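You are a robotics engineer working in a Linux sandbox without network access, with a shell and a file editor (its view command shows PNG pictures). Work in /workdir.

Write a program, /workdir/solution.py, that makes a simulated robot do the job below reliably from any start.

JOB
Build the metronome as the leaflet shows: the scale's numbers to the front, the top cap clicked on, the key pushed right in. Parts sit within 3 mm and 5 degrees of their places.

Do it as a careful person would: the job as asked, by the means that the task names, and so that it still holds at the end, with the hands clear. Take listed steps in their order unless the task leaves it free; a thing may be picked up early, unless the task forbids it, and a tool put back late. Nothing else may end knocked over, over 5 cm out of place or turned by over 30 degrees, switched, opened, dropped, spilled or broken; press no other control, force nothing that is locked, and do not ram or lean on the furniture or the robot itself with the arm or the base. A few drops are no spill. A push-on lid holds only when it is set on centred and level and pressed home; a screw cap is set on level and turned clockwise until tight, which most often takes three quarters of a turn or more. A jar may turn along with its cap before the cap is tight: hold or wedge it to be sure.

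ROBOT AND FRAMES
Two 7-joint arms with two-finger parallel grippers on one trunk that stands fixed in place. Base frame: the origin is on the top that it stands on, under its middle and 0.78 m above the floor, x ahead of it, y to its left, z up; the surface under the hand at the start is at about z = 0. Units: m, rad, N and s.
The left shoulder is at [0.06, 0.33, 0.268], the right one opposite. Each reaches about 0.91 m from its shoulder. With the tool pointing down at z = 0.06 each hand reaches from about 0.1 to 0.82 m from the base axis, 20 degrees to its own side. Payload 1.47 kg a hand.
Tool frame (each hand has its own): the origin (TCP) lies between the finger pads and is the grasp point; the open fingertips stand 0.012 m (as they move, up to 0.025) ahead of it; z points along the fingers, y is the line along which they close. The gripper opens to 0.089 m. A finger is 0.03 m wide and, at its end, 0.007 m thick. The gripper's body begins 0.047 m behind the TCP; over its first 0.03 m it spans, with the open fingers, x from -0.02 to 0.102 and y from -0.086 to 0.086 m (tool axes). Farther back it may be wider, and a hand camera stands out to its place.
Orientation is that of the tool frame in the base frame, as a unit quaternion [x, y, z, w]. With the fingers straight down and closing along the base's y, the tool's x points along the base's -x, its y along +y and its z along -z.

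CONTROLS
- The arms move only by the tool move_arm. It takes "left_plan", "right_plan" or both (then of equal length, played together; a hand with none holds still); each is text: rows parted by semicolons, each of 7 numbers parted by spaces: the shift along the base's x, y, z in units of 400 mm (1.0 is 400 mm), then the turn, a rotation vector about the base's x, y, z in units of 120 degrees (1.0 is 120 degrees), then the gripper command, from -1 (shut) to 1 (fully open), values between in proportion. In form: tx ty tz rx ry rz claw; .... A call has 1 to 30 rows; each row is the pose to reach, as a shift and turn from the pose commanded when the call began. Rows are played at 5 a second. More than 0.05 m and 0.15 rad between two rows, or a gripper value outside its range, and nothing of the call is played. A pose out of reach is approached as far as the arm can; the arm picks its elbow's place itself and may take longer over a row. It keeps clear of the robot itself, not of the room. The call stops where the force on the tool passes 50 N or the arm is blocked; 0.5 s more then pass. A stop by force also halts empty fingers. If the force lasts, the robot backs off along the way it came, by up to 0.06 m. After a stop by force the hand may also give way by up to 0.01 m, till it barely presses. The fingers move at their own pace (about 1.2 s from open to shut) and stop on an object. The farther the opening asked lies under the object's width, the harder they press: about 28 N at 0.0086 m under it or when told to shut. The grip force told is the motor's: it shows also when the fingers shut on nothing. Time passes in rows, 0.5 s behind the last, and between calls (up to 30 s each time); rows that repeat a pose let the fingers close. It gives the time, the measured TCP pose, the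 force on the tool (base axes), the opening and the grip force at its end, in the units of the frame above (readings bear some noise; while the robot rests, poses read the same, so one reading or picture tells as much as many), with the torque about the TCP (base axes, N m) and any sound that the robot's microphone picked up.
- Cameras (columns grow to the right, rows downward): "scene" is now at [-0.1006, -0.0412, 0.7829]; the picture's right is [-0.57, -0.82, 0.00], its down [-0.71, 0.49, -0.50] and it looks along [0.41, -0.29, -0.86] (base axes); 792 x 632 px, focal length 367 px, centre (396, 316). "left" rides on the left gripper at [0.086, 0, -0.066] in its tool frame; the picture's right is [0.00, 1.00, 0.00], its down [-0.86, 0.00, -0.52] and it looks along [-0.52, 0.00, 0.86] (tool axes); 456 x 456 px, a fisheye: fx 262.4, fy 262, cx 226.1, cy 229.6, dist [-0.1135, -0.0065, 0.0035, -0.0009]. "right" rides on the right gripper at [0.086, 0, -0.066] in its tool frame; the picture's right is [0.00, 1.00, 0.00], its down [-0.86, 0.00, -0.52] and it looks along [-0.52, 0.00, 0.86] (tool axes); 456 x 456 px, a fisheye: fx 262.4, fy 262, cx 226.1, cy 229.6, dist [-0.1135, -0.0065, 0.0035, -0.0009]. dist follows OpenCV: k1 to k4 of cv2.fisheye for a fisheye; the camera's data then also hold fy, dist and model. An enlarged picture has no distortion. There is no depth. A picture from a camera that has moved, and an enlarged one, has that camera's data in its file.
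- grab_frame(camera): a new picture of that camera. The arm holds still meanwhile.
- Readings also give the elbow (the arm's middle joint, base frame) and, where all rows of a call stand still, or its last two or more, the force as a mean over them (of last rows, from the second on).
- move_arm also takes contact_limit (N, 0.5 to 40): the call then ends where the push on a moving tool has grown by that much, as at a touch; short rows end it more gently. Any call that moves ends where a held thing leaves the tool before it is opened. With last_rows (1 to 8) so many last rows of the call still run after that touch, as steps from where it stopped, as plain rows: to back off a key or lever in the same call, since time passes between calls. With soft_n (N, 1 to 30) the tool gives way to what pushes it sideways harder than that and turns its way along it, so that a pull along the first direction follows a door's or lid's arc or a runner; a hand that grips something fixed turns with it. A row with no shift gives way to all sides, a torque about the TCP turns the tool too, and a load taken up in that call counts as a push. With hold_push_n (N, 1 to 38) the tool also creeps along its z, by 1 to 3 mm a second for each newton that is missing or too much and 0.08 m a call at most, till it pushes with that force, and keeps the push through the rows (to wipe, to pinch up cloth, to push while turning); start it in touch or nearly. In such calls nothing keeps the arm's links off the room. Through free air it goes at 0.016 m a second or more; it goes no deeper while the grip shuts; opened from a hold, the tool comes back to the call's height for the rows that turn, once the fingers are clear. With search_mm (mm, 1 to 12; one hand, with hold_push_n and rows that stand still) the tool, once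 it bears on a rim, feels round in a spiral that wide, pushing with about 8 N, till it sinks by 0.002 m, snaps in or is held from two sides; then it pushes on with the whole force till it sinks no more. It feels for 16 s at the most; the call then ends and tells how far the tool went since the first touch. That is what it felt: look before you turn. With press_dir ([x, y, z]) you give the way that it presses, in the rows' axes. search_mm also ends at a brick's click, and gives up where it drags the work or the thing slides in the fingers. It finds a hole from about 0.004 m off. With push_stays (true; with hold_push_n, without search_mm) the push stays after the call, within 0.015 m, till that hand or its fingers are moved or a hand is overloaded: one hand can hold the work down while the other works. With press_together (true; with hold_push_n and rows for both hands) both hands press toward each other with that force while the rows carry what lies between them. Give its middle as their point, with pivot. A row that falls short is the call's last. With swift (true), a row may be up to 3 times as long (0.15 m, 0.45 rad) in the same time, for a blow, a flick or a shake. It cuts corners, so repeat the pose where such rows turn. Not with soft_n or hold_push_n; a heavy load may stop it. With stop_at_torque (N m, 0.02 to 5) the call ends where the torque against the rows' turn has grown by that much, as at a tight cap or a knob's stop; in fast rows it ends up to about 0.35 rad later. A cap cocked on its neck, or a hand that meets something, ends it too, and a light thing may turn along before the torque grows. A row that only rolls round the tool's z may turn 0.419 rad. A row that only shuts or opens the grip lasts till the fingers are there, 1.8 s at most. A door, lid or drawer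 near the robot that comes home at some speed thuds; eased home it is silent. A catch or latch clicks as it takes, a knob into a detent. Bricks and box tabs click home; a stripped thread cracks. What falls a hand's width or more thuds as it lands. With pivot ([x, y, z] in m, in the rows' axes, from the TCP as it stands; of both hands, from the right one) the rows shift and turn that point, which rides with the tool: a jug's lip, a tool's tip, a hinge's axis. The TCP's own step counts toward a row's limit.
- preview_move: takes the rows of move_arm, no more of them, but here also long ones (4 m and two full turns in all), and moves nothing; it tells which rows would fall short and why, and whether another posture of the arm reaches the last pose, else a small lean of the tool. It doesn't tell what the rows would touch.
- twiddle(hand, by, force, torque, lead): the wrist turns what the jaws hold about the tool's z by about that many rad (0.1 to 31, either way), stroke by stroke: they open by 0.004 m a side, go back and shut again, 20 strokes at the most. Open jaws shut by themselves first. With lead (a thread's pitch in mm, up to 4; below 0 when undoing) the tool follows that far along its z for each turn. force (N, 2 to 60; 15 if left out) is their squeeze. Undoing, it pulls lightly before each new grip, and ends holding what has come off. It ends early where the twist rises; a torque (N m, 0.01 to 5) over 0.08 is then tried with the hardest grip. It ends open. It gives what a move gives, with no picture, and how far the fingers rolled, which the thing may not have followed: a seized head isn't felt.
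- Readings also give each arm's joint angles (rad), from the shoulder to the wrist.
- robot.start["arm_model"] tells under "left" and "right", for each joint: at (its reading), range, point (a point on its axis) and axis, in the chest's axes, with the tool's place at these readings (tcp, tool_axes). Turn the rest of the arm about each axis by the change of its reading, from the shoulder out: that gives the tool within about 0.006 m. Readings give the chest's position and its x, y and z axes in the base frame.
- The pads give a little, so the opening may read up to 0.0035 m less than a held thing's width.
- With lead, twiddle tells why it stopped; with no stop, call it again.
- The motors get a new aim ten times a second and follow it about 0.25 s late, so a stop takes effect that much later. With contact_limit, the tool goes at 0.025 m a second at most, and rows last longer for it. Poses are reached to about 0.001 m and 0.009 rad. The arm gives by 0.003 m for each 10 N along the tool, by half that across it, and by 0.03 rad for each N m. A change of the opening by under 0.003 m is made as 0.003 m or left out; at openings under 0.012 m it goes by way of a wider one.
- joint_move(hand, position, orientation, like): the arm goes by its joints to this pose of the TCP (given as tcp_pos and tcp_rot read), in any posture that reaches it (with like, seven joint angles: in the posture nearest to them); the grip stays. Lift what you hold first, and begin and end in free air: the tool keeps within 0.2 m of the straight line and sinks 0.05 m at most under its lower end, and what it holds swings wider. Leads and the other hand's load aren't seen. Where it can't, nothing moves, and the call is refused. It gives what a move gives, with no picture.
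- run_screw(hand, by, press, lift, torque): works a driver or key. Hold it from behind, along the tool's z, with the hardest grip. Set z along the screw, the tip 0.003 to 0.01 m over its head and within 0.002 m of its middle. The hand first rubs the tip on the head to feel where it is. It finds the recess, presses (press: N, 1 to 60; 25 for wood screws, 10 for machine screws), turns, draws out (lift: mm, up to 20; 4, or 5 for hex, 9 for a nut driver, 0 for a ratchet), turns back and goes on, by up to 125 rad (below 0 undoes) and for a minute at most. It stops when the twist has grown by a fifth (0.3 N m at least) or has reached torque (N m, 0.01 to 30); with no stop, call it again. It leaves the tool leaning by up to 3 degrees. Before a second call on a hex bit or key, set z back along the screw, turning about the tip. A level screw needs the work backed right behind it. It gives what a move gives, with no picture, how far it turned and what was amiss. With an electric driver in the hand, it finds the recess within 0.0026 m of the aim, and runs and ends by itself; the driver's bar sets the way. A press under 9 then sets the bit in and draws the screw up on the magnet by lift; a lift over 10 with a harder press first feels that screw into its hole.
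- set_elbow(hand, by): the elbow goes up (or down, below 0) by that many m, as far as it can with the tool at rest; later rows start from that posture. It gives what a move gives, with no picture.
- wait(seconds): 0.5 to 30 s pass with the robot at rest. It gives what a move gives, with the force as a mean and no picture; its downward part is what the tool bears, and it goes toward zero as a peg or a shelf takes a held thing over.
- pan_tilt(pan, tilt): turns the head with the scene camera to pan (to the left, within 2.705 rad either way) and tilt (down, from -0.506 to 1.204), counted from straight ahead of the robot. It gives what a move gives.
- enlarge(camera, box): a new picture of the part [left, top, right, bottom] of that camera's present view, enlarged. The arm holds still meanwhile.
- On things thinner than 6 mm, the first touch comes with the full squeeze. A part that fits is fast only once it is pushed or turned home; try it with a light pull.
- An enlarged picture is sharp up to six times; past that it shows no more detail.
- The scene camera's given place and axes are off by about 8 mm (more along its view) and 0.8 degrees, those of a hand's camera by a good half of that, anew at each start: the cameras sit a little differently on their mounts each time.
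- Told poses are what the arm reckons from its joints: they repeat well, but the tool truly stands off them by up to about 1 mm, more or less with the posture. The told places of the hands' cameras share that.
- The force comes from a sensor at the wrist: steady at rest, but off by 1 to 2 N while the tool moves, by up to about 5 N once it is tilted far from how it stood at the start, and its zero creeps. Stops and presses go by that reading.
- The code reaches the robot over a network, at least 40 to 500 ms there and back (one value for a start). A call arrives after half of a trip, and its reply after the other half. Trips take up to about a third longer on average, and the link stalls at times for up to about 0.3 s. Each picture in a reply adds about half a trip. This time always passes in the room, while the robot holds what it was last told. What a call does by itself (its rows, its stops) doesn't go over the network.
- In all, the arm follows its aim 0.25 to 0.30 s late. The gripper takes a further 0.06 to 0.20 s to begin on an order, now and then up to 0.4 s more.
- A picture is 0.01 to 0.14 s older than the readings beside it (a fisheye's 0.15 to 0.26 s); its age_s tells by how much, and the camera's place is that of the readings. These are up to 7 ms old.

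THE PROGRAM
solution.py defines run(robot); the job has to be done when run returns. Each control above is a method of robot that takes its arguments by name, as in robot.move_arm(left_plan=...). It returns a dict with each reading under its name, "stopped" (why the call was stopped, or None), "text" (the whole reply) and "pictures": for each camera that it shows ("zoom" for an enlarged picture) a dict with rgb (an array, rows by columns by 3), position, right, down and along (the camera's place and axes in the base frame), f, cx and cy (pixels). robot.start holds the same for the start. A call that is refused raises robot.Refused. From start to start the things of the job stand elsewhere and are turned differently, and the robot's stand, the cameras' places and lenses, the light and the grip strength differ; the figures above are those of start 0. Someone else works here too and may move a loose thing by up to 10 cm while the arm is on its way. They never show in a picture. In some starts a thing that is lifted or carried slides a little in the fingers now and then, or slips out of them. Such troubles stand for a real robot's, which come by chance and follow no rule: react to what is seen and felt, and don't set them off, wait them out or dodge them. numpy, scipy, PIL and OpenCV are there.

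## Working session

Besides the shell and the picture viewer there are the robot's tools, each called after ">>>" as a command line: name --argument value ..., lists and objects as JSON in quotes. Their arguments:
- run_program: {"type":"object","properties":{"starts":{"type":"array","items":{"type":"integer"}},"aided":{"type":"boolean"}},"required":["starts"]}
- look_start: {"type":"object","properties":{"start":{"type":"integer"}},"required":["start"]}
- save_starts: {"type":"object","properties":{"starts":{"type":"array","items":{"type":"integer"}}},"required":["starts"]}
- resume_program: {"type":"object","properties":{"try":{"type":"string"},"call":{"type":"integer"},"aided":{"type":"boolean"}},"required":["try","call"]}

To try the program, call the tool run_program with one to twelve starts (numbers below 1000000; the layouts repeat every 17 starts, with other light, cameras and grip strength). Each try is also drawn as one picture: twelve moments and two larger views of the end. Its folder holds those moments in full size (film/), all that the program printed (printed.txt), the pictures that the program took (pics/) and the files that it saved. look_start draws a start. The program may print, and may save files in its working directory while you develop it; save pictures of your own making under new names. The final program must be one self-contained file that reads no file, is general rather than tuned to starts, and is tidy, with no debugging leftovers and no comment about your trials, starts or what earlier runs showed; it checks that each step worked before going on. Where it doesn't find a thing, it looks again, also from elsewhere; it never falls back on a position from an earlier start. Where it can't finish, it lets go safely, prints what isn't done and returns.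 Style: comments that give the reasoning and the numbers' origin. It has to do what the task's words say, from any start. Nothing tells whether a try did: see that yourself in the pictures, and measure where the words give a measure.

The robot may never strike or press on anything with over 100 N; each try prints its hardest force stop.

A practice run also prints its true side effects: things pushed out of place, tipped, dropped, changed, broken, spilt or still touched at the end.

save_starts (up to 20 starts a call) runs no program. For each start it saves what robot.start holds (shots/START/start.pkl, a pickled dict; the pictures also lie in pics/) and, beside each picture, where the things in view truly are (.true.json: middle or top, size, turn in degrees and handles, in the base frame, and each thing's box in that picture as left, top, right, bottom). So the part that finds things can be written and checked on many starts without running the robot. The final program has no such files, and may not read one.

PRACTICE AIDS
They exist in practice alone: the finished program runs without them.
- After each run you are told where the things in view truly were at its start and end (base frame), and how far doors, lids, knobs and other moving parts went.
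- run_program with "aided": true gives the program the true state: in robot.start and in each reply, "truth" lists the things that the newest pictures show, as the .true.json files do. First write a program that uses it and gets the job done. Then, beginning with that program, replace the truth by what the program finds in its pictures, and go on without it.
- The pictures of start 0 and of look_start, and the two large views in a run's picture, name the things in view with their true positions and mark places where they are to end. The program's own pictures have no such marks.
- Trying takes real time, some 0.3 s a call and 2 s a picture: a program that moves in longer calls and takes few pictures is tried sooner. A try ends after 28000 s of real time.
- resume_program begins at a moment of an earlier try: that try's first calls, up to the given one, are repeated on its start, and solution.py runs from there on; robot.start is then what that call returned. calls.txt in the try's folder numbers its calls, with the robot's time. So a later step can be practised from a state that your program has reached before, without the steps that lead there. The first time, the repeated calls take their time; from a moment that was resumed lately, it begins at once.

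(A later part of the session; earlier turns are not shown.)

>>> run_program --starts '[3024,3025,3026,3027,3028,3029,3030,3031,3032,3033,3034,3035]'

```text
start 3024: the program ran to its end; ended at 712 s after 313 calls; force stops 0; side effects: none; picture: runs/074_start3024/film.png
truly, at the start (base frame, m): clockwork movement middle [0.258, -0.047, 0.028], turned -159.0 degrees; tempo scale middle [0.309, -0.175, 0.083], turned -90.0 degrees; pendulum rod middle [0.302, -0.103, 0.086], turned -90.0 degrees; sliding weight middle [0.264, -0.199, 0.016], turned -72.0 degrees; pyramid case middle [0.265, -0.463, 0.1], turned 80.0 degrees; winding key middle [0.212, -0.601, 0.022], turned -90.0 degrees; top cap middle [0.297, -0.595, 0.022], turned -90.0 degrees; leaflet middle [0.45, -0.31, 0.154], turned -90.0 degrees; rechargeable battery middle [0.565, -0.414, 0.547], turned -120.0 degrees; mug middle [0.588, -0.119, 0.588], turned -95.0 degrees; desk calculator one button middle [0.556, -0.316, 0.561], slid to -0.0 (shut 0.0, open 0.003); desk calculator seven button middle [0.546, -0.265, 0.561], slid to -0.0 (shut 0.0, open 0.003); desk calculator four button middle [0.551, -0.29, 0.561], slid to -0.0 (shut 0.0, open 0.003); desk calculator eight button middle [0.572, -0.26, 0.561], slid to -0.0 (shut 0.0, open 0.003); ultrasonic cleaner lid middle [0.497, -0.66, 0.124], turned to -0.0 degrees (shut 0.0, open 100.0); desk calculator five button middle [0.577, -0.285, 0.561], slid to -0.0 (shut 0.0, open 0.003)
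truly, at the end (base frame, m): clockwork movement middle [0.258, -0.308, 0.044], turned -92.0 degrees; tempo scale middle [0.256, -0.309, 0.127], turned -92.0 degrees; pendulum rod middle [0.24, -0.31, 0.115], turned -108.0 degrees; sliding weight middle [0.24, -0.311, 0.135], turned -116.0 degrees; pyramid case middle [0.259, -0.311, 0.116], turned -90.0 degrees; winding key middle [0.255, -0.352, 0.047], turned -91.0 degrees; top cap middle [0.247, -0.311, 0.219], turned -90.0 degrees; ultrasonic cleaner lid middle [0.497, -0.66, 0.124], turned to -0.0 degrees (shut 0.0, open 100.0); ultrasonic cleaner start button middle [0.407, -0.72, 0.048], slid to -0.0 (shut 0.0, open 0.003); ultrasonic cleaner middle [0.478, -0.66, 0.06], turned -90.0 degrees; leaflet middle [0.45, -0.31, 0.154], turned -90.0 degrees; metronome plinth middle [0.26, -0.309, 0.023], turned -90.0 degrees; project board middle [0.259, -0.31, 0.019], turned -90.0 degrees; silver bangle middle [0.28, -0.82, 0.006], turned 0.0 degrees; battery tester middle [0.585, 0.037, 0.563], turned 5.0 degrees; cell phone middle [0.587, 0.013, 0.545], turned -77.0 degrees
truly, parts that move: desk calculator one button slides from 0 (shut) to 3 (open) mm: -0 at the start, -0 to -0 on the way, -0 at the end; desk calculator seven button slides from 0 (shut) to 3 (open) mm: -0 at the start, -0 to -0 on the way, -0 at the end; desk calculator four button slides from 0 (shut) to 3 (open) mm: -0 at the start, -0 to -0 on the way, -0 at the end; desk calculator eight button slides from 0 (shut) to 3 (open) mm: -0 at the start, -0 to -0 on the way, -0 at the end; ultrasonic cleaner lid turns from 0 (shut) to 100 (open) degrees: -0 at the start, -0 to -0 on the way, -0 at the end; desk calculator five button slides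 from 0 (shut) to 3 (open) mm: -0 at the start, -0 to -0 on the way, -0 at the end; ultrasonic cleaner start button slides from 0 (shut) to 3 (open) mm: -0 at the start, -0 to -0 on the way, -0 at the end; bench lamp switch slides from 0 (shut) to 2 (open) mm: -0 at the start, -0 to -0 on the way, -0 at the end
The metronome is built.

start 3025: the program ran to its end; ended at 604 s after 243 calls; force stops 0; side effects: none; picture: runs/074_start3025/film.png
truly, at the start (base frame, m): clockwork movement middle [0.259, -0.253, 0.028], turned -87.0 degrees; tempo scale middle [0.309, -0.225, 0.083], turned -90.0 degrees; pendulum rod middle [0.302, -0.153, 0.086], turned -90.0 degrees; sliding weight middle [0.278, -0.072, 0.016], turned 61.0 degrees; pyramid case middle [0.232, -0.541, 0.1], turned 174.0 degrees; winding key middle [0.211, -0.651, 0.022], turned -90.0 degrees; top cap middle [0.296, -0.645, 0.022], turned -90.0 degrees; mug middle [0.588, -0.169, 0.588], turned -95.0 degrees; desk calculator seven button middle [0.555, -0.319, 0.561], slid to -0.0 (shut 0.0, open 0.003); desk calculator eight button middle [0.581, -0.318, 0.561], slid to -0.0 (shut 0.0, open 0.003); desk calculator four button middle [0.555, -0.345, 0.561], slid to -0.0 (shut 0.0, open 0.003); bench lamp middle [0.501, -0.04, 0.228], turned -90.0 degrees; desk calculator nine button middle [0.607, -0.318, 0.561], slid to -0.0 (shut 0.0, open 0.003); desk calculator middle [0.594, -0.336, 0.549], turned 1.0 degrees; desk calculator five button middle [0.581, -0.344, 0.561], slid to -0.0 (shut 0.0, open 0.003); desk calculator one button middle [0.556, -0.371, 0.561], slid to -0.0 (shut 0.0, open 0.003)
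truly, at the end (base frame, m): clockwork movement middle [0.257, -0.359, 0.044], turned -91.0 degrees; tempo scale middle [0.256, -0.359, 0.127], turned -91.0 degrees; pendulum rod middle [0.24, -0.361, 0.116], turned -106.0 degrees; sliding weight middle [0.32, -0.134, 0.016], turned 21.0 degrees; pyramid case middle [0.232, -0.541, 0.1], turned 174.0 degrees; winding key middle [0.211, -0.651, 0.022], turned -90.0 degrees; top cap middle [0.296, -0.645, 0.022], turned -90.0 degrees; leaflet middle [0.45, -0.36, 0.154], turned -90.0 degrees; metronome plinth middle [0.26, -0.36, 0.023], turned -90.0 degrees; project board middle [0.259, -0.36, 0.019], turned -90.0 degrees; bench lamp middle [0.501, -0.04, 0.228], turned -90.0 degrees; bench lamp switch middle [0.573, -0.087, 0.022], slid to -0.0 (shut 0.0, open 0.002); charging pad cord middle [0.626, -0.226, 0.029]; charging pad plug middle [0.688, -0.23, 0.15], turned -90.0 degrees; coin middle [0.413, 0.164, 0.005], turned -141.0 degrees; coin middle [0.388, 0.173, 0.005], turned -71.0 degrees
truly, parts that move: desk calculator seven button slides from 0 (shut) to 3 (open) mm: -0 at the start, -0 to -0 on the way, -0 at the end; desk calculator eight button slides from 0 (shut) to 3 (open) mm: -0 at the start, -0 to -0 on the way, -0 at the end; desk calculator four button slides from 0 (shut) to 3 (open) mm: -0 at the start, -0 to -0 on the way, -0 at the end; desk calculator nine button slides from 0 (shut) to 3 (open) mm: -0 at the start, -0 to -0 on the way, -0 at the end; desk calculator five button slides from 0 (shut) to 3 (open) mm: -0 at the start, -0 to -0 on the way, -0 at the end; desk calculator one button slides from 0 (shut) to 3 (open) mm: -0 at the start, -0 to -0 on the way, -0 at the end;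 ultrasonic cleaner lid turns from 0 (shut) to 100 (open) degrees: -0 at the start, -0 to -0 on the way, -0 at the end; ultrasonic cleaner start button slides from 0 (shut) to 3 (open) mm: -0 at the start, -0 to -0 on the way, -0 at the end
Trying again: the weight slipped out of the fingers.
Trying again: the weight is not where it was.
Trying again: the hand can't get at the weight.
Trying again: the hand can't get at the weight.
Trying again: the hand can't get at the weight.
Stopped: the hand can't get at the weight. Not fitted: weight, case, cap, key.

start 3026: the program ran to its end; ended at 691 s after 340 calls; force stops 0; side effects: none; picture: runs/074_start3026/film.png
truly, at the start (base frame, m): clockwork movement middle [0.211, -0.015, 0.028], turned 26.0 degrees; tempo scale middle [0.309, -0.175, 0.083], turned -90.0 degrees; pendulum rod middle [0.302, -0.103, 0.086], turned -90.0 degrees; sliding weight middle [0.221, -0.147, 0.016], turned 131.0 degrees; pyramid case middle [0.233, -0.477, 0.1], turned -25.0 degrees; winding key middle [0.211, -0.601, 0.022], turned -90.0 degrees; top cap middle [0.31, -0.601, 0.022], turned 94.0 degrees; mug middle [0.588, -0.119, 0.588], turned -95.0 degrees; bench lamp middle [0.501, 0.01, 0.228], turned -90.0 degrees; silver bangle middle [0.28, -0.82, 0.006], turned 0.0 degrees
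truly, at the end (base frame, m): clockwork movement middle [0.258, -0.309, 0.044], turned -92.0 degrees; tempo scale middle [0.256, -0.308, 0.127], turned -92.0 degrees; pendulum rod middle [0.24, -0.31, 0.115], turned -107.0 degrees; sliding weight middle [0.24, -0.31, 0.135], turned 84.0 degrees; pyramid case middle [0.259, -0.309, 0.116], turned -89.0 degrees; winding key middle [0.255, -0.352, 0.047], turned -91.0 degrees; top cap middle [0.246, -0.309, 0.219], turned -90.0 degrees; ultrasonic cleaner lid middle [0.497, -0.66, 0.124], turned to -0.0 degrees (shut 0.0, open 100.0); ultrasonic cleaner start button middle [0.407, -0.72, 0.048], slid to -0.0 (shut 0.0, open 0.003); ultrasonic cleaner middle [0.478, -0.66, 0.06], turned -90.0 degrees; leaflet middle [0.45, -0.31, 0.154], turned -90.0 degrees; metronome plinth middle [0.26, -0.31, 0.023], turned -90.0 degrees; project board middle [0.259, -0.31, 0.019], turned -90.0 degrees; silver bangle middle [0.28, -0.82, 0.006], turned 0.0 degrees; cell phone middle [0.595, 0.047, 0.545], turned -75.0 degrees; running medal middle [0.36, -0.83, 0.003], turned 0.0 degrees
truly, parts that move: ultrasonic cleaner start button slides from 0 (shut) to 3 (open) mm: -0 at the start, -0 to -0 on the way, -0 at the end; ultrasonic cleaner lid turns from 0 (shut) to 100 (open) degrees: -0 at the start, -0 to -0 on the way, -0 at the end; bench lamp switch slides from 0 (shut) to 2 (open) mm: -0 at the start, -0 to -0 on the way, -0 at the end
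The metronome is built.

start 3027: the program ran to its end; ended at 613 s after 333 calls; force stops 0; side effects: none; picture: runs/074_start3027/film.png
truly, at the start (base frame, m): clockwork movement middle [0.219, -0.02, 0.028], turned -85.0 degrees; tempo scale middle [0.309, -0.175, 0.083], turned -90.0 degrees; pendulum rod middle [0.302, -0.103, 0.086], turned -90.0 degrees; sliding weight middle [0.214, -0.165, 0.016], turned 12.0 degrees; pyramid case middle [0.196, -0.472, 0.1], turned 40.0 degrees; winding key middle [0.211, -0.601, 0.022], turned -90.0 degrees; top cap middle [0.296, -0.595, 0.022], turned -90.0 degrees; mug middle [0.588, -0.119, 0.588], turned -95.0 degrees; silver bangle middle [0.28, -0.82, 0.006], turned 0.0 degrees; bench lamp middle [0.501, 0.01, 0.228], turned -90.0 degrees; desk calculator middle [0.594, -0.287, 0.549], turned 3.0 degrees; ultrasonic cleaner start button middle [0.407, -0.72, 0.048], slid to -0.0 (shut 0.0, open 0.003); running medal middle [0.36, -0.83, 0.003], turned 0.0 degrees; denim patch middle [0.263, -0.996, 0.001], its own corners [[0.198, -1.065, 0.001], [0.326, -1.058, 0.005], [0.325, -0.931, 0.001], [0.197, -0.937, 0.001]], 100% lying open
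truly, at the end (base frame, m): clockwork movement middle [0.258, -0.308, 0.044], turned -92.0 degrees; tempo scale middle [0.255, -0.308, 0.127], turned -92.0 degrees; pendulum rod middle [0.238, -0.31, 0.115], turned -106.0 degrees; sliding weight middle [0.238, -0.311, 0.135], turned -30.0 degrees; pyramid case middle [0.258, -0.309, 0.116], turned -90.0 degrees; winding key middle [0.254, -0.352, 0.047], turned -91.0 degrees; top cap middle [0.246, -0.309, 0.219], turned -90.0 degrees; ultrasonic cleaner lid middle [0.497, -0.66, 0.124], turned to -0.0 degrees (shut 0.0, open 100.0); ultrasonic cleaner start button middle [0.407, -0.72, 0.048], slid to -0.0 (shut 0.0, open 0.003); ultrasonic cleaner middle [0.478, -0.66, 0.06], turned -90.0 degrees; leaflet middle [0.45, -0.31, 0.154], turned -90.0 degrees; metronome plinth middle [0.26, -0.309, 0.023], turned -90.0 degrees; project board middle [0.259, -0.31, 0.019], turned -90.0 degrees; silver bangle middle [0.28, -0.82, 0.006], turned 0.0 degrees; battery tester middle [0.59, 0.036, 0.563], turned 0.0 degrees; battery tester contact spring middle [0.569, 0.008, 0.574], slid to -0.0 (shut 0.0, open 0.002)
truly, parts that move: ultrasonic cleaner start button slides from 0 (shut) to 3 (open) mm: -0 at the start, -0 to -0 on the way, -0 at the end; ultrasonic cleaner lid turns from 0 (shut) to 100 (open) degrees: -0 at the start, -0 to -0 on the way, -0 at the end; bench lamp switch slides from 0 (shut) to 2 (open) mm: -0 at the start, -0 to -0 on the way, -0 at the end; battery tester contact spring slides from 0 (shut) to 2 (open) mm: -0 at the start, -0 to -0 on the way, -0 at the end
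The metronome is built.

start 3028: the program ran to its end; ended at 1003 s after 411 calls; force stops 0; side effects: none; picture: runs/074_start3028/film.png
truly, at the start (base frame, m): clockwork movement middle [0.22, -0.066, 0.028], turned 63.0 degrees; tempo scale middle [0.309, -0.225, 0.083], turned -90.0 degrees; pendulum rod middle [0.302, -0.153, 0.086], turned -90.0 degrees; sliding weight middle [0.225, -0.255, 0.016], turned 172.0 degrees; pyramid case middle [0.208, -0.508, 0.1], turned -150.0 degrees; winding key middle [0.211, -0.651, 0.022], turned -90.0 degrees; top cap middle [0.326, -0.65, 0.022], turned -69.0 degrees; mug middle [0.588, -0.169, 0.588], turned -95.0 degrees; desk calculator seven button middle [0.547, -0.32, 0.561], slid to -0.0 (shut 0.0, open 0.003); silver bangle middle [0.28, -0.87, 0.006], turned 0.0 degrees; desk calculator eight button middle [0.572, -0.317, 0.561], slid to -0.0 (shut 0.0, open 0.003); desk calculator four button middle [0.55, -0.346, 0.561], slid to -0.0 (shut 0.0, open 0.003); bench lamp middle [0.501, -0.04, 0.228], turned -90.0 degrees; desk calculator middle [0.588, -0.333, 0.549], turned 8.0 degrees; ultrasonic cleaner start button middle [0.407, -0.77, 0.048], slid to -0.0 (shut 0.0, open 0.003); running medal middle [0.36, -0.88, 0.003], turned 0.0 degrees
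truly, at the end (base frame, m): clockwork movement middle [0.258, -0.359, 0.044], turned -92.0 degrees; tempo scale middle [0.255, -0.358, 0.127], turned -91.0 degrees; pendulum rod middle [0.239, -0.36, 0.115], turned -107.0 degrees; sliding weight middle [0.239, -0.36, 0.135], turned 156.0 degrees; pyramid case middle [0.26, -0.359, 0.116], turned -90.0 degrees; winding key middle [0.255, -0.403, 0.046], turned -91.0 degrees; top cap middle [0.248, -0.359, 0.219], turned 90.0 degrees; ultrasonic cleaner lid middle [0.497, -0.71, 0.124], turned to -0.0 degrees (shut 0.0, open 100.0); ultrasonic cleaner start button middle [0.407, -0.77, 0.048], slid to -0.0 (shut 0.0, open 0.003); ultrasonic cleaner middle [0.478, -0.71, 0.06], turned -90.0 degrees; leaflet middle [0.45, -0.36, 0.154], turned -90.0 degrees; metronome plinth middle [0.26, -0.36, 0.023], turned -90.0 degrees; battery tester middle [0.578, -0.001, 0.563], turned 4.0 degrees; battery tester contact spring middle [0.559, -0.031, 0.574], slid to -0.0 (shut 0.0, open 0.002); project board middle [0.259, -0.36, 0.019], turned -90.0 degrees; cell phone middle [0.58, -0.024, 0.545], turned -78.0 degrees
truly, parts that move: desk calculator seven button slides from 0 (shut) to 3 (open) mm: -0 at the start, -0 to -0 on the way, -0 at the end; desk calculator eight button slides from 0 (shut) to 3 (open) mm: -0 at the start, -0 to -0 on the way, -0 at the end; desk calculator four button slides from 0 (shut) to 3 (open) mm: -0 at the start, -0 to -0 on the way, -0 at the end; ultrasonic cleaner start button slides from 0 (shut) to 3 (open) mm: -0 at the start, -0 to -0 on the way, -0 at the end; ultrasonic cleaner lid turns from 0 (shut) to 100 (open) degrees: -0 at the start, -0 to -0 on the way, -0 at the end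; bench lamp switch slides from 0 (shut) to 2 (open) mm: -0 at the start, -0 to -0 on the way, -0 at the end; battery tester contact spring slides from 0 (shut) to 2 (open) mm: -0 at the start, -0 to -0 on the way, -0 at the end
Trying again: the movement is not where it was.
The metronome is built.

start 3029: the program ran to its end; ended at 716 s after 361 calls; force stops 0; side effects: none; picture: runs/074_start3029/film.png
truly, at the start (base frame, m): clockwork movement middle [0.269, -0.115, 0.028], turned -158.0 degrees; tempo scale middle [0.309, -0.275, 0.083], turned -90.0 degrees; pendulum rod middle [0.302, -0.203, 0.086], turned -90.0 degrees; sliding weight middle [0.211, -0.181, 0.016], turned -33.0 degrees; pyramid case middle [0.252, -0.557, 0.1], turned -114.0 degrees; winding key middle [0.211, -0.701, 0.022], turned -90.0 degrees; top cap middle [0.297, -0.695, 0.022], turned -90.0 degrees; mug middle [0.588, -0.219, 0.588], turned -95.0 degrees; desk calculator seven button middle [0.545, -0.354, 0.561], slid to -0.0 (shut 0.0, open 0.003); bench lamp middle [0.501, -0.09, 0.228], turned -90.0 degrees; desk calculator eight button middle [0.571, -0.352, 0.561], slid to -0.0 (shut 0.0, open 0.003); desk calculator four button middle [0.546, -0.38, 0.561], slid to -0.0 (shut 0.0, open 0.003); silver bangle middle [0.28, -0.92, 0.006], turned 0.0 degrees; desk calculator nine button middle [0.597, -0.351, 0.561], slid to -0.0 (shut 0.0, open 0.003); desk calculator middle [0.585, -0.37, 0.549], turned 3.0 degrees; desk calculator five button middle [0.572, -0.378, 0.561], slid to -0.0 (shut 0.0, open 0.003)
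truly, at the end (base frame, m): clockwork movement middle [0.258, -0.408, 0.044], turned -92.0 degrees; tempo scale middle [0.256, -0.408, 0.127], turned -90.0 degrees; pendulum rod middle [0.24, -0.41, 0.115], turned -107.0 degrees; sliding weight middle [0.239, -0.411, 0.135], turned 66.0 degrees; pyramid case middle [0.26, -0.408, 0.116], turned -90.0 degrees; winding key middle [0.255, -0.452, 0.047], turned -91.0 degrees; top cap middle [0.247, -0.408, 0.219], turned -90.0 degrees; ultrasonic cleaner lid middle [0.497, -0.76, 0.124], turned to -0.0 degrees (shut 0.0, open 100.0); ultrasonic cleaner start button middle [0.407, -0.82, 0.048], slid to -0.0 (shut 0.0, open 0.003); ultrasonic cleaner middle [0.478, -0.76, 0.06], turned -90.0 degrees; leaflet middle [0.45, -0.41, 0.154], turned -90.0 degrees; metronome plinth middle [0.26, -0.409, 0.023], turned -90.0 degrees; battery tester contact spring middle [0.567, -0.051, 0.574], slid to -0.0 (shut 0.0, open 0.002); battery tester middle [0.591, -0.026, 0.563], turned -8.0 degrees; project board middle [0.259, -0.41, 0.019], turned -90.0 degrees; cell phone middle [0.588, -0.05, 0.545], turned -90.0 degrees
truly, parts that move: desk calculator seven button slides from 0 (shut) to 3 (open) mm: -0 at the start, -0 to -0 on the way, -0 at the end; desk calculator eight button slides from 0 (shut) to 3 (open) mm: -0 at the start, -0 to -0 on the way, -0 at the end; desk calculator four button slides from 0 (shut) to 3 (open) mm: -0 at the start, -0 to -0 on the way, -0 at the end; desk calculator nine button slides from 0 (shut) to 3 (open) mm: -0 at the start, -0 to -0 on the way, -0 at the end; desk calculator five button slides from 0 (shut) to 3 (open) mm: -0 at the start, -0 to -0 on the way, -0 at the end;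 ultrasonic cleaner start button slides from 0 (shut) to 3 (open) mm: -0 at the start, -0 to -0 on the way, -0 at the end; ultrasonic cleaner lid turns from 0 (shut) to 100 (open) degrees: -0 at the start, -0 to -0 on the way, -0 at the end; desk calculator one button slides from 0 (shut) to 3 (open) mm: -0 at the start, -0 to -0 on the way, -0 at the end
The metronome is built.

start 3030: the program ran to its end; ended at 636 s after 312 calls; force stops 0; side effects: none; picture: runs/074_start3030/film.png
truly, at the start (base frame, m): clockwork movement middle [0.219, -0.022, 0.028], turned 157.0 degrees; tempo scale middle [0.309, -0.175, 0.083], turned -90.0 degrees; pendulum rod middle [0.302, -0.103, 0.086], turned -90.0 degrees; sliding weight middle [0.252, -0.09, 0.016], turned -81.0 degrees; pyramid case middle [0.271, -0.485, 0.1], turned -96.0 degrees; winding key middle [0.211, -0.601, 0.022], turned -90.0 degrees; top cap middle [0.296, -0.595, 0.022], turned -90.0 degrees; mug middle [0.588, -0.119, 0.588], turned -95.0 degrees; desk calculator seven button middle [0.546, -0.265, 0.561], slid to -0.0 (shut 0.0, open 0.003); desk calculator eight button middle [0.572, -0.26, 0.561], slid to -0.0 (shut 0.0, open 0.003); desk calculator four button middle [0.551, -0.29, 0.561], slid to -0.0 (shut 0.0, open 0.003); desk calculator nine button middle [0.597, -0.255, 0.561], slid to -0.0 (shut 0.0, open 0.003); desk calculator middle [0.588, -0.275, 0.549], turned 11.0 degrees; desk calculator five button middle [0.577, -0.285, 0.561], slid to -0.0 (shut 0.0, open 0.003); desk calculator one button middle [0.556, -0.316, 0.561], slid to -0.0 (shut 0.0, open 0.003); desk calculator divide button middle [0.623, -0.25, 0.561], slid to -0.0 (shut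 0.0, open 0.003)
truly, at the end (base frame, m): clockwork movement middle [0.258, -0.309, 0.044], turned -92.0 degrees; tempo scale middle [0.256, -0.308, 0.127], turned -92.0 degrees; pendulum rod middle [0.24, -0.31, 0.115], turned -105.0 degrees; sliding weight middle [0.24, -0.311, 0.135], turned -125.0 degrees; pyramid case middle [0.26, -0.309, 0.116], turned -90.0 degrees; winding key middle [0.255, -0.353, 0.047], turned -91.0 degrees; top cap middle [0.248, -0.309, 0.219], turned -90.0 degrees; ultrasonic cleaner lid middle [0.497, -0.66, 0.124], turned to -0.0 degrees (shut 0.0, open 100.0); ultrasonic cleaner start button middle [0.407, -0.72, 0.048], slid to -0.0 (shut 0.0, open 0.003); ultrasonic cleaner middle [0.478, -0.66, 0.06], turned -90.0 degrees; leaflet middle [0.45, -0.31, 0.154], turned -90.0 degrees; metronome plinth middle [0.26, -0.31, 0.023], turned -90.0 degrees; battery tester middle [0.577, 0.042, 0.563], turned 9.0 degrees; project board middle [0.259, -0.31, 0.019], turned -90.0 degrees; battery tester contact spring middle [0.561, 0.01, 0.574], slid to -0.0 (shut 0.0, open 0.002); silver bangle middle [0.28, -0.82, 0.006], turned 0.0 degrees
truly, parts that move: desk calculator seven button slides from 0 (shut) to 3 (open) mm: -0 at the start, -0 to -0 on the way, -0 at the end; desk calculator eight button slides from 0 (shut) to 3 (open) mm: -0 at the start, -0 to -0 on the way, -0 at the end; desk calculator four button slides from 0 (shut) to 3 (open) mm: -0 at the start, -0 to -0 on the way, -0 at the end; desk calculator nine button slides from 0 (shut) to 3 (open) mm: -0 at the start, -0 to -0 on the way, -0 at the end; desk calculator five button slides from 0 (shut) to 3 (open) mm: -0 at the start, -0 to -0 on the way, -0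 at the end; desk calculator one button slides from 0 (shut) to 3 (open) mm: -0 at the start, -0 to -0 on the way, -0 at the end; desk calculator divide button slides from 0 (shut) to 3 (open) mm: -0 at the start, -0 to -0 on the way, -0 at the end; ultrasonic cleaner start button slides from 0 (shut) to 3 (open) mm: -0 at the start, -0 to -0 on the way, -0 at the end
The metronome is built.

start 3031: the program ran to its end; ended at 738 s after 341 calls; force stops 0; side effects: none; picture: runs/074_start3031/film.png
truly, at the start (base frame, m): clockwork movement middle [0.261, -0.143, 0.028], turned -140.0 degrees; tempo scale middle [0.309, -0.275, 0.083], turned -90.0 degrees; pendulum rod middle [0.302, -0.203, 0.086], turned -90.0 degrees; sliding weight middle [0.205, -0.295, 0.016], turned 172.0 degrees; pyramid case middle [0.207, -0.569, 0.1], turned 20.0 degrees; winding key middle [0.211, -0.701, 0.022], turned -90.0 degrees; top cap middle [0.315, -0.69, 0.022], turned 83.0 degrees; bench lamp middle [0.501, -0.09, 0.228], turned -90.0 degrees; bench lamp plug middle [0.688, 0.0, 0.15], turned -90.0 degrees; counting coin bank middle [0.56, 0.13, 0.055], turned -90.0 degrees; bench lamp switch middle [0.573, -0.137, 0.022], slid to -0.0 (shut 0.0, open 0.002); coin middle [0.413, 0.114, 0.005], turned -141.0 degrees; bench lamp cord middle [0.648, -0.022, 0.033]; coin middle [0.388, 0.123, 0.005], turned -71.0 degrees; coin middle [0.422, 0.137, 0.005], turned 8.0 degrees; coin middle [0.446, 0.146, 0.005], turned 160.0 degrees
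truly, at the end (base frame, m): clockwork movement middle [0.258, -0.409, 0.044], turned -92.0 degrees; tempo scale middle [0.255, -0.409, 0.127], turned -91.0 degrees; pendulum rod middle [0.239, -0.411, 0.115], turned -105.0 degrees; sliding weight middle [0.239, -0.411, 0.135], turned 157.0 degrees; pyramid case middle [0.261, -0.409, 0.116], turned -90.0 degrees; winding key middle [0.255, -0.453, 0.047], turned -91.0 degrees; top cap middle [0.248, -0.409, 0.219], turned -90.0 degrees; ultrasonic cleaner lid middle [0.497, -0.76, 0.124], turned to -0.0 degrees (shut 0.0, open 100.0); ultrasonic cleaner start button middle [0.407, -0.82, 0.048], slid to -0.0 (shut 0.0, open 0.003); ultrasonic cleaner middle [0.478, -0.76, 0.06], turned -90.0 degrees; leaflet middle [0.45, -0.41, 0.154], turned -90.0 degrees; metronome plinth middle [0.26, -0.41, 0.023], turned -90.0 degrees; project board middle [0.259, -0.41, 0.019], turned -90.0 degrees; cell phone middle [0.586, -0.065, 0.545], turned -86.0 degrees; silver bangle middle [0.28, -0.92, 0.006], turned 0.0 degrees; running medal middle [0.36, -0.93, 0.003], turned 0.0 degrees
truly, parts that move: bench lamp switch slides from 0 (shut) to 2 (open) mm: -0 at the start, -0 to -0 on the way, -0 at the end; ultrasonic cleaner lid turns from 0 (shut) to 100 (open) degrees: -0 at the start, -0 to -0 on the way, -0 at the end; ultrasonic cleaner start button slides from 0 (shut) to 3 (open) mm: -0 at the start, -0 to -0 on the way, -0 at the end
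The metronome is built.

start 3032: the program ran to its end; ended at 725 s after 350 calls; force stops 0; side effects: none; picture: runs/074_start3032/film.png
truly, at the start (base frame, m): clockwork movement middle [0.233, -0.176, 0.028], turned -55.0 degrees; tempo scale middle [0.309, -0.175, 0.083], turned -90.0 degrees; pendulum rod middle [0.302, -0.103, 0.086], turned -90.0 degrees; sliding weight middle [0.285, -0.066, 0.016], turned 147.0 degrees; pyramid case middle [0.272, -0.485, 0.1], turned -96.0 degrees; winding key middle [0.212, -0.601, 0.022], turned -90.0 degrees; top cap middle [0.294, -0.609, 0.022], turned 99.0 degrees; mug middle [0.588, -0.119, 0.588], turned -95.0 degrees; desk calculator seven button middle [0.546, -0.265, 0.561], slid to -0.0 (shut 0.0, open 0.003); desk calculator eight button middle [0.572, -0.26, 0.561], slid to -0.0 (shut 0.0, open 0.003); desk calculator four button middle [0.551, -0.29, 0.561], slid to -0.0 (shut 0.0, open 0.003); desk calculator nine button middle [0.597, -0.255, 0.561], slid to -0.0 (shut 0.0, open 0.003); desk calculator middle [0.588, -0.275, 0.549], turned 11.0 degrees; desk calculator five button middle [0.577, -0.285, 0.561], slid to -0.0 (shut 0.0, open 0.003); desk calculator one button middle [0.556, -0.316, 0.561], slid to -0.0 (shut 0.0, open 0.003); desk calculator divide button middle [0.623, -0.25, 0.561], slid to -0.0 (shut 0.0, open 0.003)
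truly, at the end (base frame, m): clockwork movement middle [0.257, -0.308, 0.044], turned -92.0 degrees; tempo scale middle [0.254, -0.308, 0.127], turned -91.0 degrees; pendulum rod middle [0.237, -0.31, 0.115], turned -105.0 degrees; sliding weight middle [0.237, -0.31, 0.135], turned 57.0 degrees; pyramid case middle [0.257, -0.308, 0.116], turned -90.0 degrees; winding key middle [0.254, -0.352, 0.047], turned -90.0 degrees; top cap middle [0.245, -0.308, 0.219], turned 89.0 degrees; ultrasonic cleaner lid middle [0.497, -0.66, 0.124], turned to -0.0 degrees (shut 0.0, open 100.0); ultrasonic cleaner start button middle [0.407, -0.72, 0.048], slid to -0.0 (shut 0.0, open 0.003); ultrasonic cleaner middle [0.478, -0.66, 0.06], turned -90.0 degrees; leaflet middle [0.45, -0.31, 0.154], turned -90.0 degrees; metronome plinth middle [0.259, -0.309, 0.023], turned -90.0 degrees; project board middle [0.259, -0.31, 0.019], turned -90.0 degrees; silver bangle middle [0.28, -0.82, 0.006], turned 0.0 degrees; running medal middle [0.36, -0.83, 0.003], turned 0.0 degrees; buttons jar middle [0.55, -0.56, 0.584], turned -143.0 degrees
truly, parts that move: desk calculator seven button slides from 0 (shut) to 3 (open) mm: -0 at the start, -0 to -0 on the way, -0 at the end; desk calculator eight button slides from 0 (shut) to 3 (open) mm: -0 at the start, -0 to -0 on the way, -0 at the end; desk calculator four button slides from 0 (shut) to 3 (open) mm: -0 at the start, -0 to -0 on the way, -0 at the end; desk calculator nine button slides from 0 (shut) to 3 (open) mm: -0 at the start, -0 to -0 on the way, -0 at the end; desk calculator five button slides from 0 (shut) to 3 (open) mm: -0 at the start, -0 to -0 on the way, -0 at the end; desk calculator one button slides from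 0 (shut) to 3 (open) mm: -0 at the start, -0 to -0 on the way, -0 at the end; desk calculator divide button slides from 0 (shut) to 3 (open) mm: -0 at the start, -0 to -0 on the way, -0 at the end; ultrasonic cleaner start button slides from 0 (shut) to 3 (open) mm: -0 at the start, -0 to -0 on the way, -0 at the end
Trying again: the case slipped out of the fingers.
The metronome is built.

start 3033: the program ran to its end; ended at 905 s after 458 calls; force stops 0; side effects: none; picture: runs/074_start3033/film.png
truly, at the start (base frame, m): clockwork movement middle [0.22, -0.185, 0.028], turned -82.0 degrees; tempo scale middle [0.309, -0.175, 0.083], turned -90.0 degrees; pendulum rod middle [0.302, -0.103, 0.086], turned -90.0 degrees; sliding weight middle [0.312, -0.214, 0.016], turned -173.0 degrees; pyramid case middle [0.216, -0.479, 0.1], turned 80.0 degrees; winding key middle [0.211, -0.601, 0.022], turned -90.0 degrees; top cap middle [0.296, -0.595, 0.022], turned -90.0 degrees; mug middle [0.588, -0.119, 0.588], turned -95.0 degrees; rechargeable battery middle [0.562, 0.127, 0.547], turned -75.0 degrees; desk calculator seven button middle [0.546, -0.265, 0.561], slid to -0.0 (shut 0.0, open 0.003); desk calculator eight button middle [0.572, -0.26, 0.561], slid to -0.0 (shut 0.0, open 0.003); desk calculator four button middle [0.551, -0.29, 0.561], slid to -0.0 (shut 0.0, open 0.003); desk calculator nine button middle [0.597, -0.255, 0.561], slid to -0.0 (shut 0.0, open 0.003); desk calculator middle [0.588, -0.275, 0.549], turned 11.0 degrees; desk calculator five button middle [0.577, -0.285, 0.561], slid to -0.0 (shut 0.0, open 0.003); desk calculator one button middle [0.556, -0.316, 0.561], slid to -0.0 (shut 0.0, open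 0.003)
truly, at the end (base frame, m): clockwork movement middle [0.258, -0.309, 0.044], turned -92.0 degrees; tempo scale middle [0.256, -0.308, 0.127], turned -91.0 degrees; pendulum rod middle [0.238, -0.31, 0.115], turned -106.0 degrees; sliding weight middle [0.237, -0.311, 0.135], turned 66.0 degrees; pyramid case middle [0.259, -0.308, 0.116], turned -90.0 degrees; winding key middle [0.255, -0.353, 0.047], turned -91.0 degrees; top cap middle [0.247, -0.308, 0.219], turned -90.0 degrees; ultrasonic cleaner lid middle [0.497, -0.66, 0.124], turned to -0.0 degrees (shut 0.0, open 100.0); rechargeable battery middle [0.562, 0.127, 0.547], turned -75.0 degrees; ultrasonic cleaner start button middle [0.407, -0.72, 0.048], slid to -0.0 (shut 0.0, open 0.003); ultrasonic cleaner middle [0.478, -0.66, 0.06], turned -90.0 degrees; leaflet middle [0.45, -0.31, 0.154], turned -90.0 degrees; metronome plinth middle [0.26, -0.31, 0.023], turned -90.0 degrees; battery tester middle [0.587, 0.049, 0.563], turned 2.0 degrees; project board middle [0.259, -0.31, 0.019], turned -90.0 degrees; silver bangle middle [0.28, -0.82, 0.006], turned 0.0 degrees
truly, parts that move: desk calculator seven button slides from 0 (shut) to 3 (open) mm: -0 at the start, -0 to -0 on the way, -0 at the end; desk calculator eight button slides from 0 (shut) to 3 (open) mm: -0 at the start, -0 to -0 on the way, -0 at the end; desk calculator four button slides from 0 (shut) to 3 (open) mm: -0 at the start, -0 to -0 on the way, -0 at the end; desk calculator nine button slides from 0 (shut) to 3 (open) mm: -0 at the start, -0 to -0 on the way, -0 at the end; desk calculator five button slides from 0 (shut) to 3 (open) mm: -0 at the start, -0 to -0 on the way, -0 at the end; desk calculator one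 button slides from 0 (shut) to 3 (open) mm: -0 at the start, -0 to -0 on the way, -0 at the end; ultrasonic cleaner start button slides from 0 (shut) to 3 (open) mm: -0 at the start, -0 to -0 on the way, -0 at the end; ultrasonic cleaner lid turns from 0 (shut) to 100 (open) degrees: -0 at the start, -0 to -0 on the way, -0 at the end
The metronome is built.

start 3034: the program ran to its end; ended at 806 s after 414 calls; force stops 0; side effects: none; picture: runs/074_start3034/film.png
truly, at the start (base frame, m): clockwork movement middle [0.21, -0.2, 0.028], turned 169.0 degrees; tempo scale middle [0.309, -0.175, 0.083], turned -90.0 degrees; pendulum rod middle [0.302, -0.103, 0.086], turned -90.0 degrees; sliding weight middle [0.217, -0.03, 0.016], turned -82.0 degrees; pyramid case middle [0.228, -0.455, 0.1], turned -114.0 degrees; winding key middle [0.211, -0.601, 0.022], turned -90.0 degrees; top cap middle [0.28, -0.606, 0.022], turned -49.0 degrees; cell phone middle [0.596, 0.01, 0.545], turned -80.0 degrees; mug middle [0.588, -0.119, 0.588], turned -95.0 degrees; battery tester middle [0.595, 0.034, 0.563], turned 2.0 degrees; rechargeable battery middle [0.568, 0.136, 0.547], turned -108.0 degrees; desk calculator seven button middle [0.553, -0.264, 0.561], slid to -0.0 (shut 0.0, open 0.003); desk calculator eight button middle [0.579, -0.262, 0.561], slid to -0.0 (shut 0.0, open 0.003); desk calculator four button middle [0.556, -0.29, 0.561], slid to -0.0 (shut 0.0, open 0.003); silver bangle middle [0.28, -0.82, 0.006], turned 0.0 degrees; desk calculator middle [0.594, -0.278, 0.549], turned 6.0 degrees
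truly, at the end (base frame, m): clockwork movement middle [0.258, -0.308, 0.044], turned -92.0 degrees; tempo scale middle [0.256, -0.309, 0.127], turned -92.0 degrees; pendulum rod middle [0.239, -0.31, 0.115], turned -104.0 degrees; sliding weight middle [0.24, -0.31, 0.135], turned -127.0 degrees; pyramid case middle [0.258, -0.31, 0.116], turned -90.0 degrees; winding key middle [0.255, -0.352, 0.047], turned -91.0 degrees; top cap middle [0.246, -0.31, 0.219], turned 90.0 degrees; ultrasonic cleaner lid middle [0.497, -0.66, 0.124], turned to -0.0 degrees (shut 0.0, open 100.0); ultrasonic cleaner start button middle [0.407, -0.72, 0.048], slid to -0.0 (shut 0.0, open 0.003); rechargeable battery middle [0.568, 0.136, 0.547], turned -108.0 degrees; ultrasonic cleaner middle [0.478, -0.66, 0.06], turned -90.0 degrees; leaflet middle [0.45, -0.31, 0.154], turned -90.0 degrees; metronome plinth middle [0.26, -0.309, 0.023], turned -90.0 degrees; project board middle [0.259, -0.31, 0.019], turned -90.0 degrees; silver bangle middle [0.28, -0.82, 0.006], turned 0.0 degrees; battery tester middle [0.595, 0.034, 0.563], turned 2.0 degrees
truly, parts that move: desk calculator seven button slides from 0 (shut) to 3 (open) mm: -0 at the start, -0 to -0 on the way, -0 at the end; desk calculator eight button slides from 0 (shut) to 3 (open) mm: -0 at the start, -0 to -0 on the way, -0 at the end; desk calculator four button slides from 0 (shut) to 3 (open) mm: -0 at the start, -0 to -0 on the way, -0 at the end; ultrasonic cleaner start button slides from 0 (shut) to 3 (open) mm: -0 at the start, -0 to -0 on the way, -0 at the end; ultrasonic cleaner lid turns from 0 (shut) to 100 (open) degrees: -0 at the start, -0 to -0 on the way, -0 at the end; desk calculator one button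 slides from 0 (shut) to 3 (open) mm: -0 at the start, -0 to -0 on the way, -0 at the end; desk calculator clear button slides from 0 (shut) to 3 (open) mm: -0 at the start, -0 to -0 on the way, -0 at the end; desk calculator five button slides from 0 (shut) to 3 (open) mm: -0 at the start, -0 to -0 on the way, -0 at the end
The metronome is built.

start 3035: the program ran to its end; ended at 906 s after 394 calls; force stops 0; side effects: none; picture: runs/074_start3035/film.png
truly, at the start (base frame, m): clockwork movement middle [0.256, -0.204, 0.028], turned -174.0 degrees; tempo scale middle [0.309, -0.175, 0.083], turned -90.0 degrees; pendulum rod middle [0.302, -0.103, 0.086], turned -90.0 degrees; sliding weight middle [0.197, -0.015, 0.016], turned 99.0 degrees; pyramid case middle [0.272, -0.485, 0.1], turned -96.0 degrees; winding key middle [0.212, -0.601, 0.022], turned -90.0 degrees; top cap middle [0.297, -0.595, 0.022], turned -90.0 degrees; cell phone middle [0.589, 0.045, 0.545], turned -71.0 degrees; mug middle [0.588, -0.119, 0.588], turned -95.0 degrees; battery tester middle [0.584, 0.068, 0.563], turned 12.0 degrees; silver bangle middle [0.28, -0.82, 0.006], turned 0.0 degrees; desk calculator seven button middle [0.559, -0.268, 0.561], slid to -0.0 (shut 0.0, open 0.003); rechargeable battery middle [0.576, 0.157, 0.547], turned -87.0 degrees; desk calculator eight button middle [0.585, -0.265, 0.561], slid to -0.0 (shut 0.0, open 0.003); desk calculator four button middle [0.562, -0.294, 0.561], slid to -0.0 (shut 0.0, open 0.003); desk calculator middle [0.6, -0.282, 0.549], turned 5.0 degrees
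truly, at the end (base frame, m): clockwork movement middle [0.258, -0.309, 0.044], turned -92.0 degrees; tempo scale middle [0.256, -0.309, 0.127], turned -93.0 degrees; pendulum rod middle [0.24, -0.311, 0.115], turned -106.0 degrees; sliding weight middle [0.24, -0.311, 0.135], turned 36.0 degrees; pyramid case middle [0.259, -0.308, 0.116], turned -90.0 degrees; winding key middle [0.255, -0.353, 0.047], turned -91.0 degrees; top cap middle [0.246, -0.308, 0.219], turned -90.0 degrees; ultrasonic cleaner lid middle [0.497, -0.66, 0.124], turned to -0.0 degrees (shut 0.0, open 100.0); ultrasonic cleaner start button middle [0.407, -0.72, 0.048], slid to -0.0 (shut 0.0, open 0.003); rechargeable battery middle [0.576, 0.157, 0.547], turned -87.0 degrees; ultrasonic cleaner middle [0.478, -0.66, 0.06], turned -90.0 degrees; leaflet middle [0.45, -0.31, 0.154], turned -90.0 degrees; metronome plinth middle [0.26, -0.31, 0.023], turned -90.0 degrees; battery tester middle [0.584, 0.068, 0.563], turned 12.0 degrees; cell phone middle [0.589, 0.045, 0.545], turned -71.0 degrees; project board middle [0.259, -0.31, 0.019], turned -90.0 degrees
truly, parts that move: desk calculator seven button slides from 0 (shut) to 3 (open) mm: -0 at the start, -0 to -0 on the way, -0 at the end; desk calculator eight button slides from 0 (shut) to 3 (open) mm: -0 at the start, -0 to -0 on the way, -0 at the end; desk calculator four button slides from 0 (shut) to 3 (open) mm: -0 at the start, -0 to -0 on the way, -0 at the end; ultrasonic cleaner start button slides from 0 (shut) to 3 (open) mm: -0 at the start, -0 to -0 on the way, -0 at the end; ultrasonic cleaner lid turns from 0 (shut) to 100 (open) degrees: -0 at the start, -0 to -0 on the way, -0 at the end; desk calculator one button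 slides from 0 (shut) to 3 (open) mm: -0 at the start, -0 to -0 on the way, -0 at the end; desk calculator clear button slides from 0 (shut) to 3 (open) mm: -0 at the start, -0 to -0 on the way, -0 at the end; desk calculator five button slides from 0 (shut) to 3 (open) mm: -0 at the start, -0 to -0 on the way, -0 at the end
Trying again: the movement slipped out of the fingers.
The metronome is built.
```

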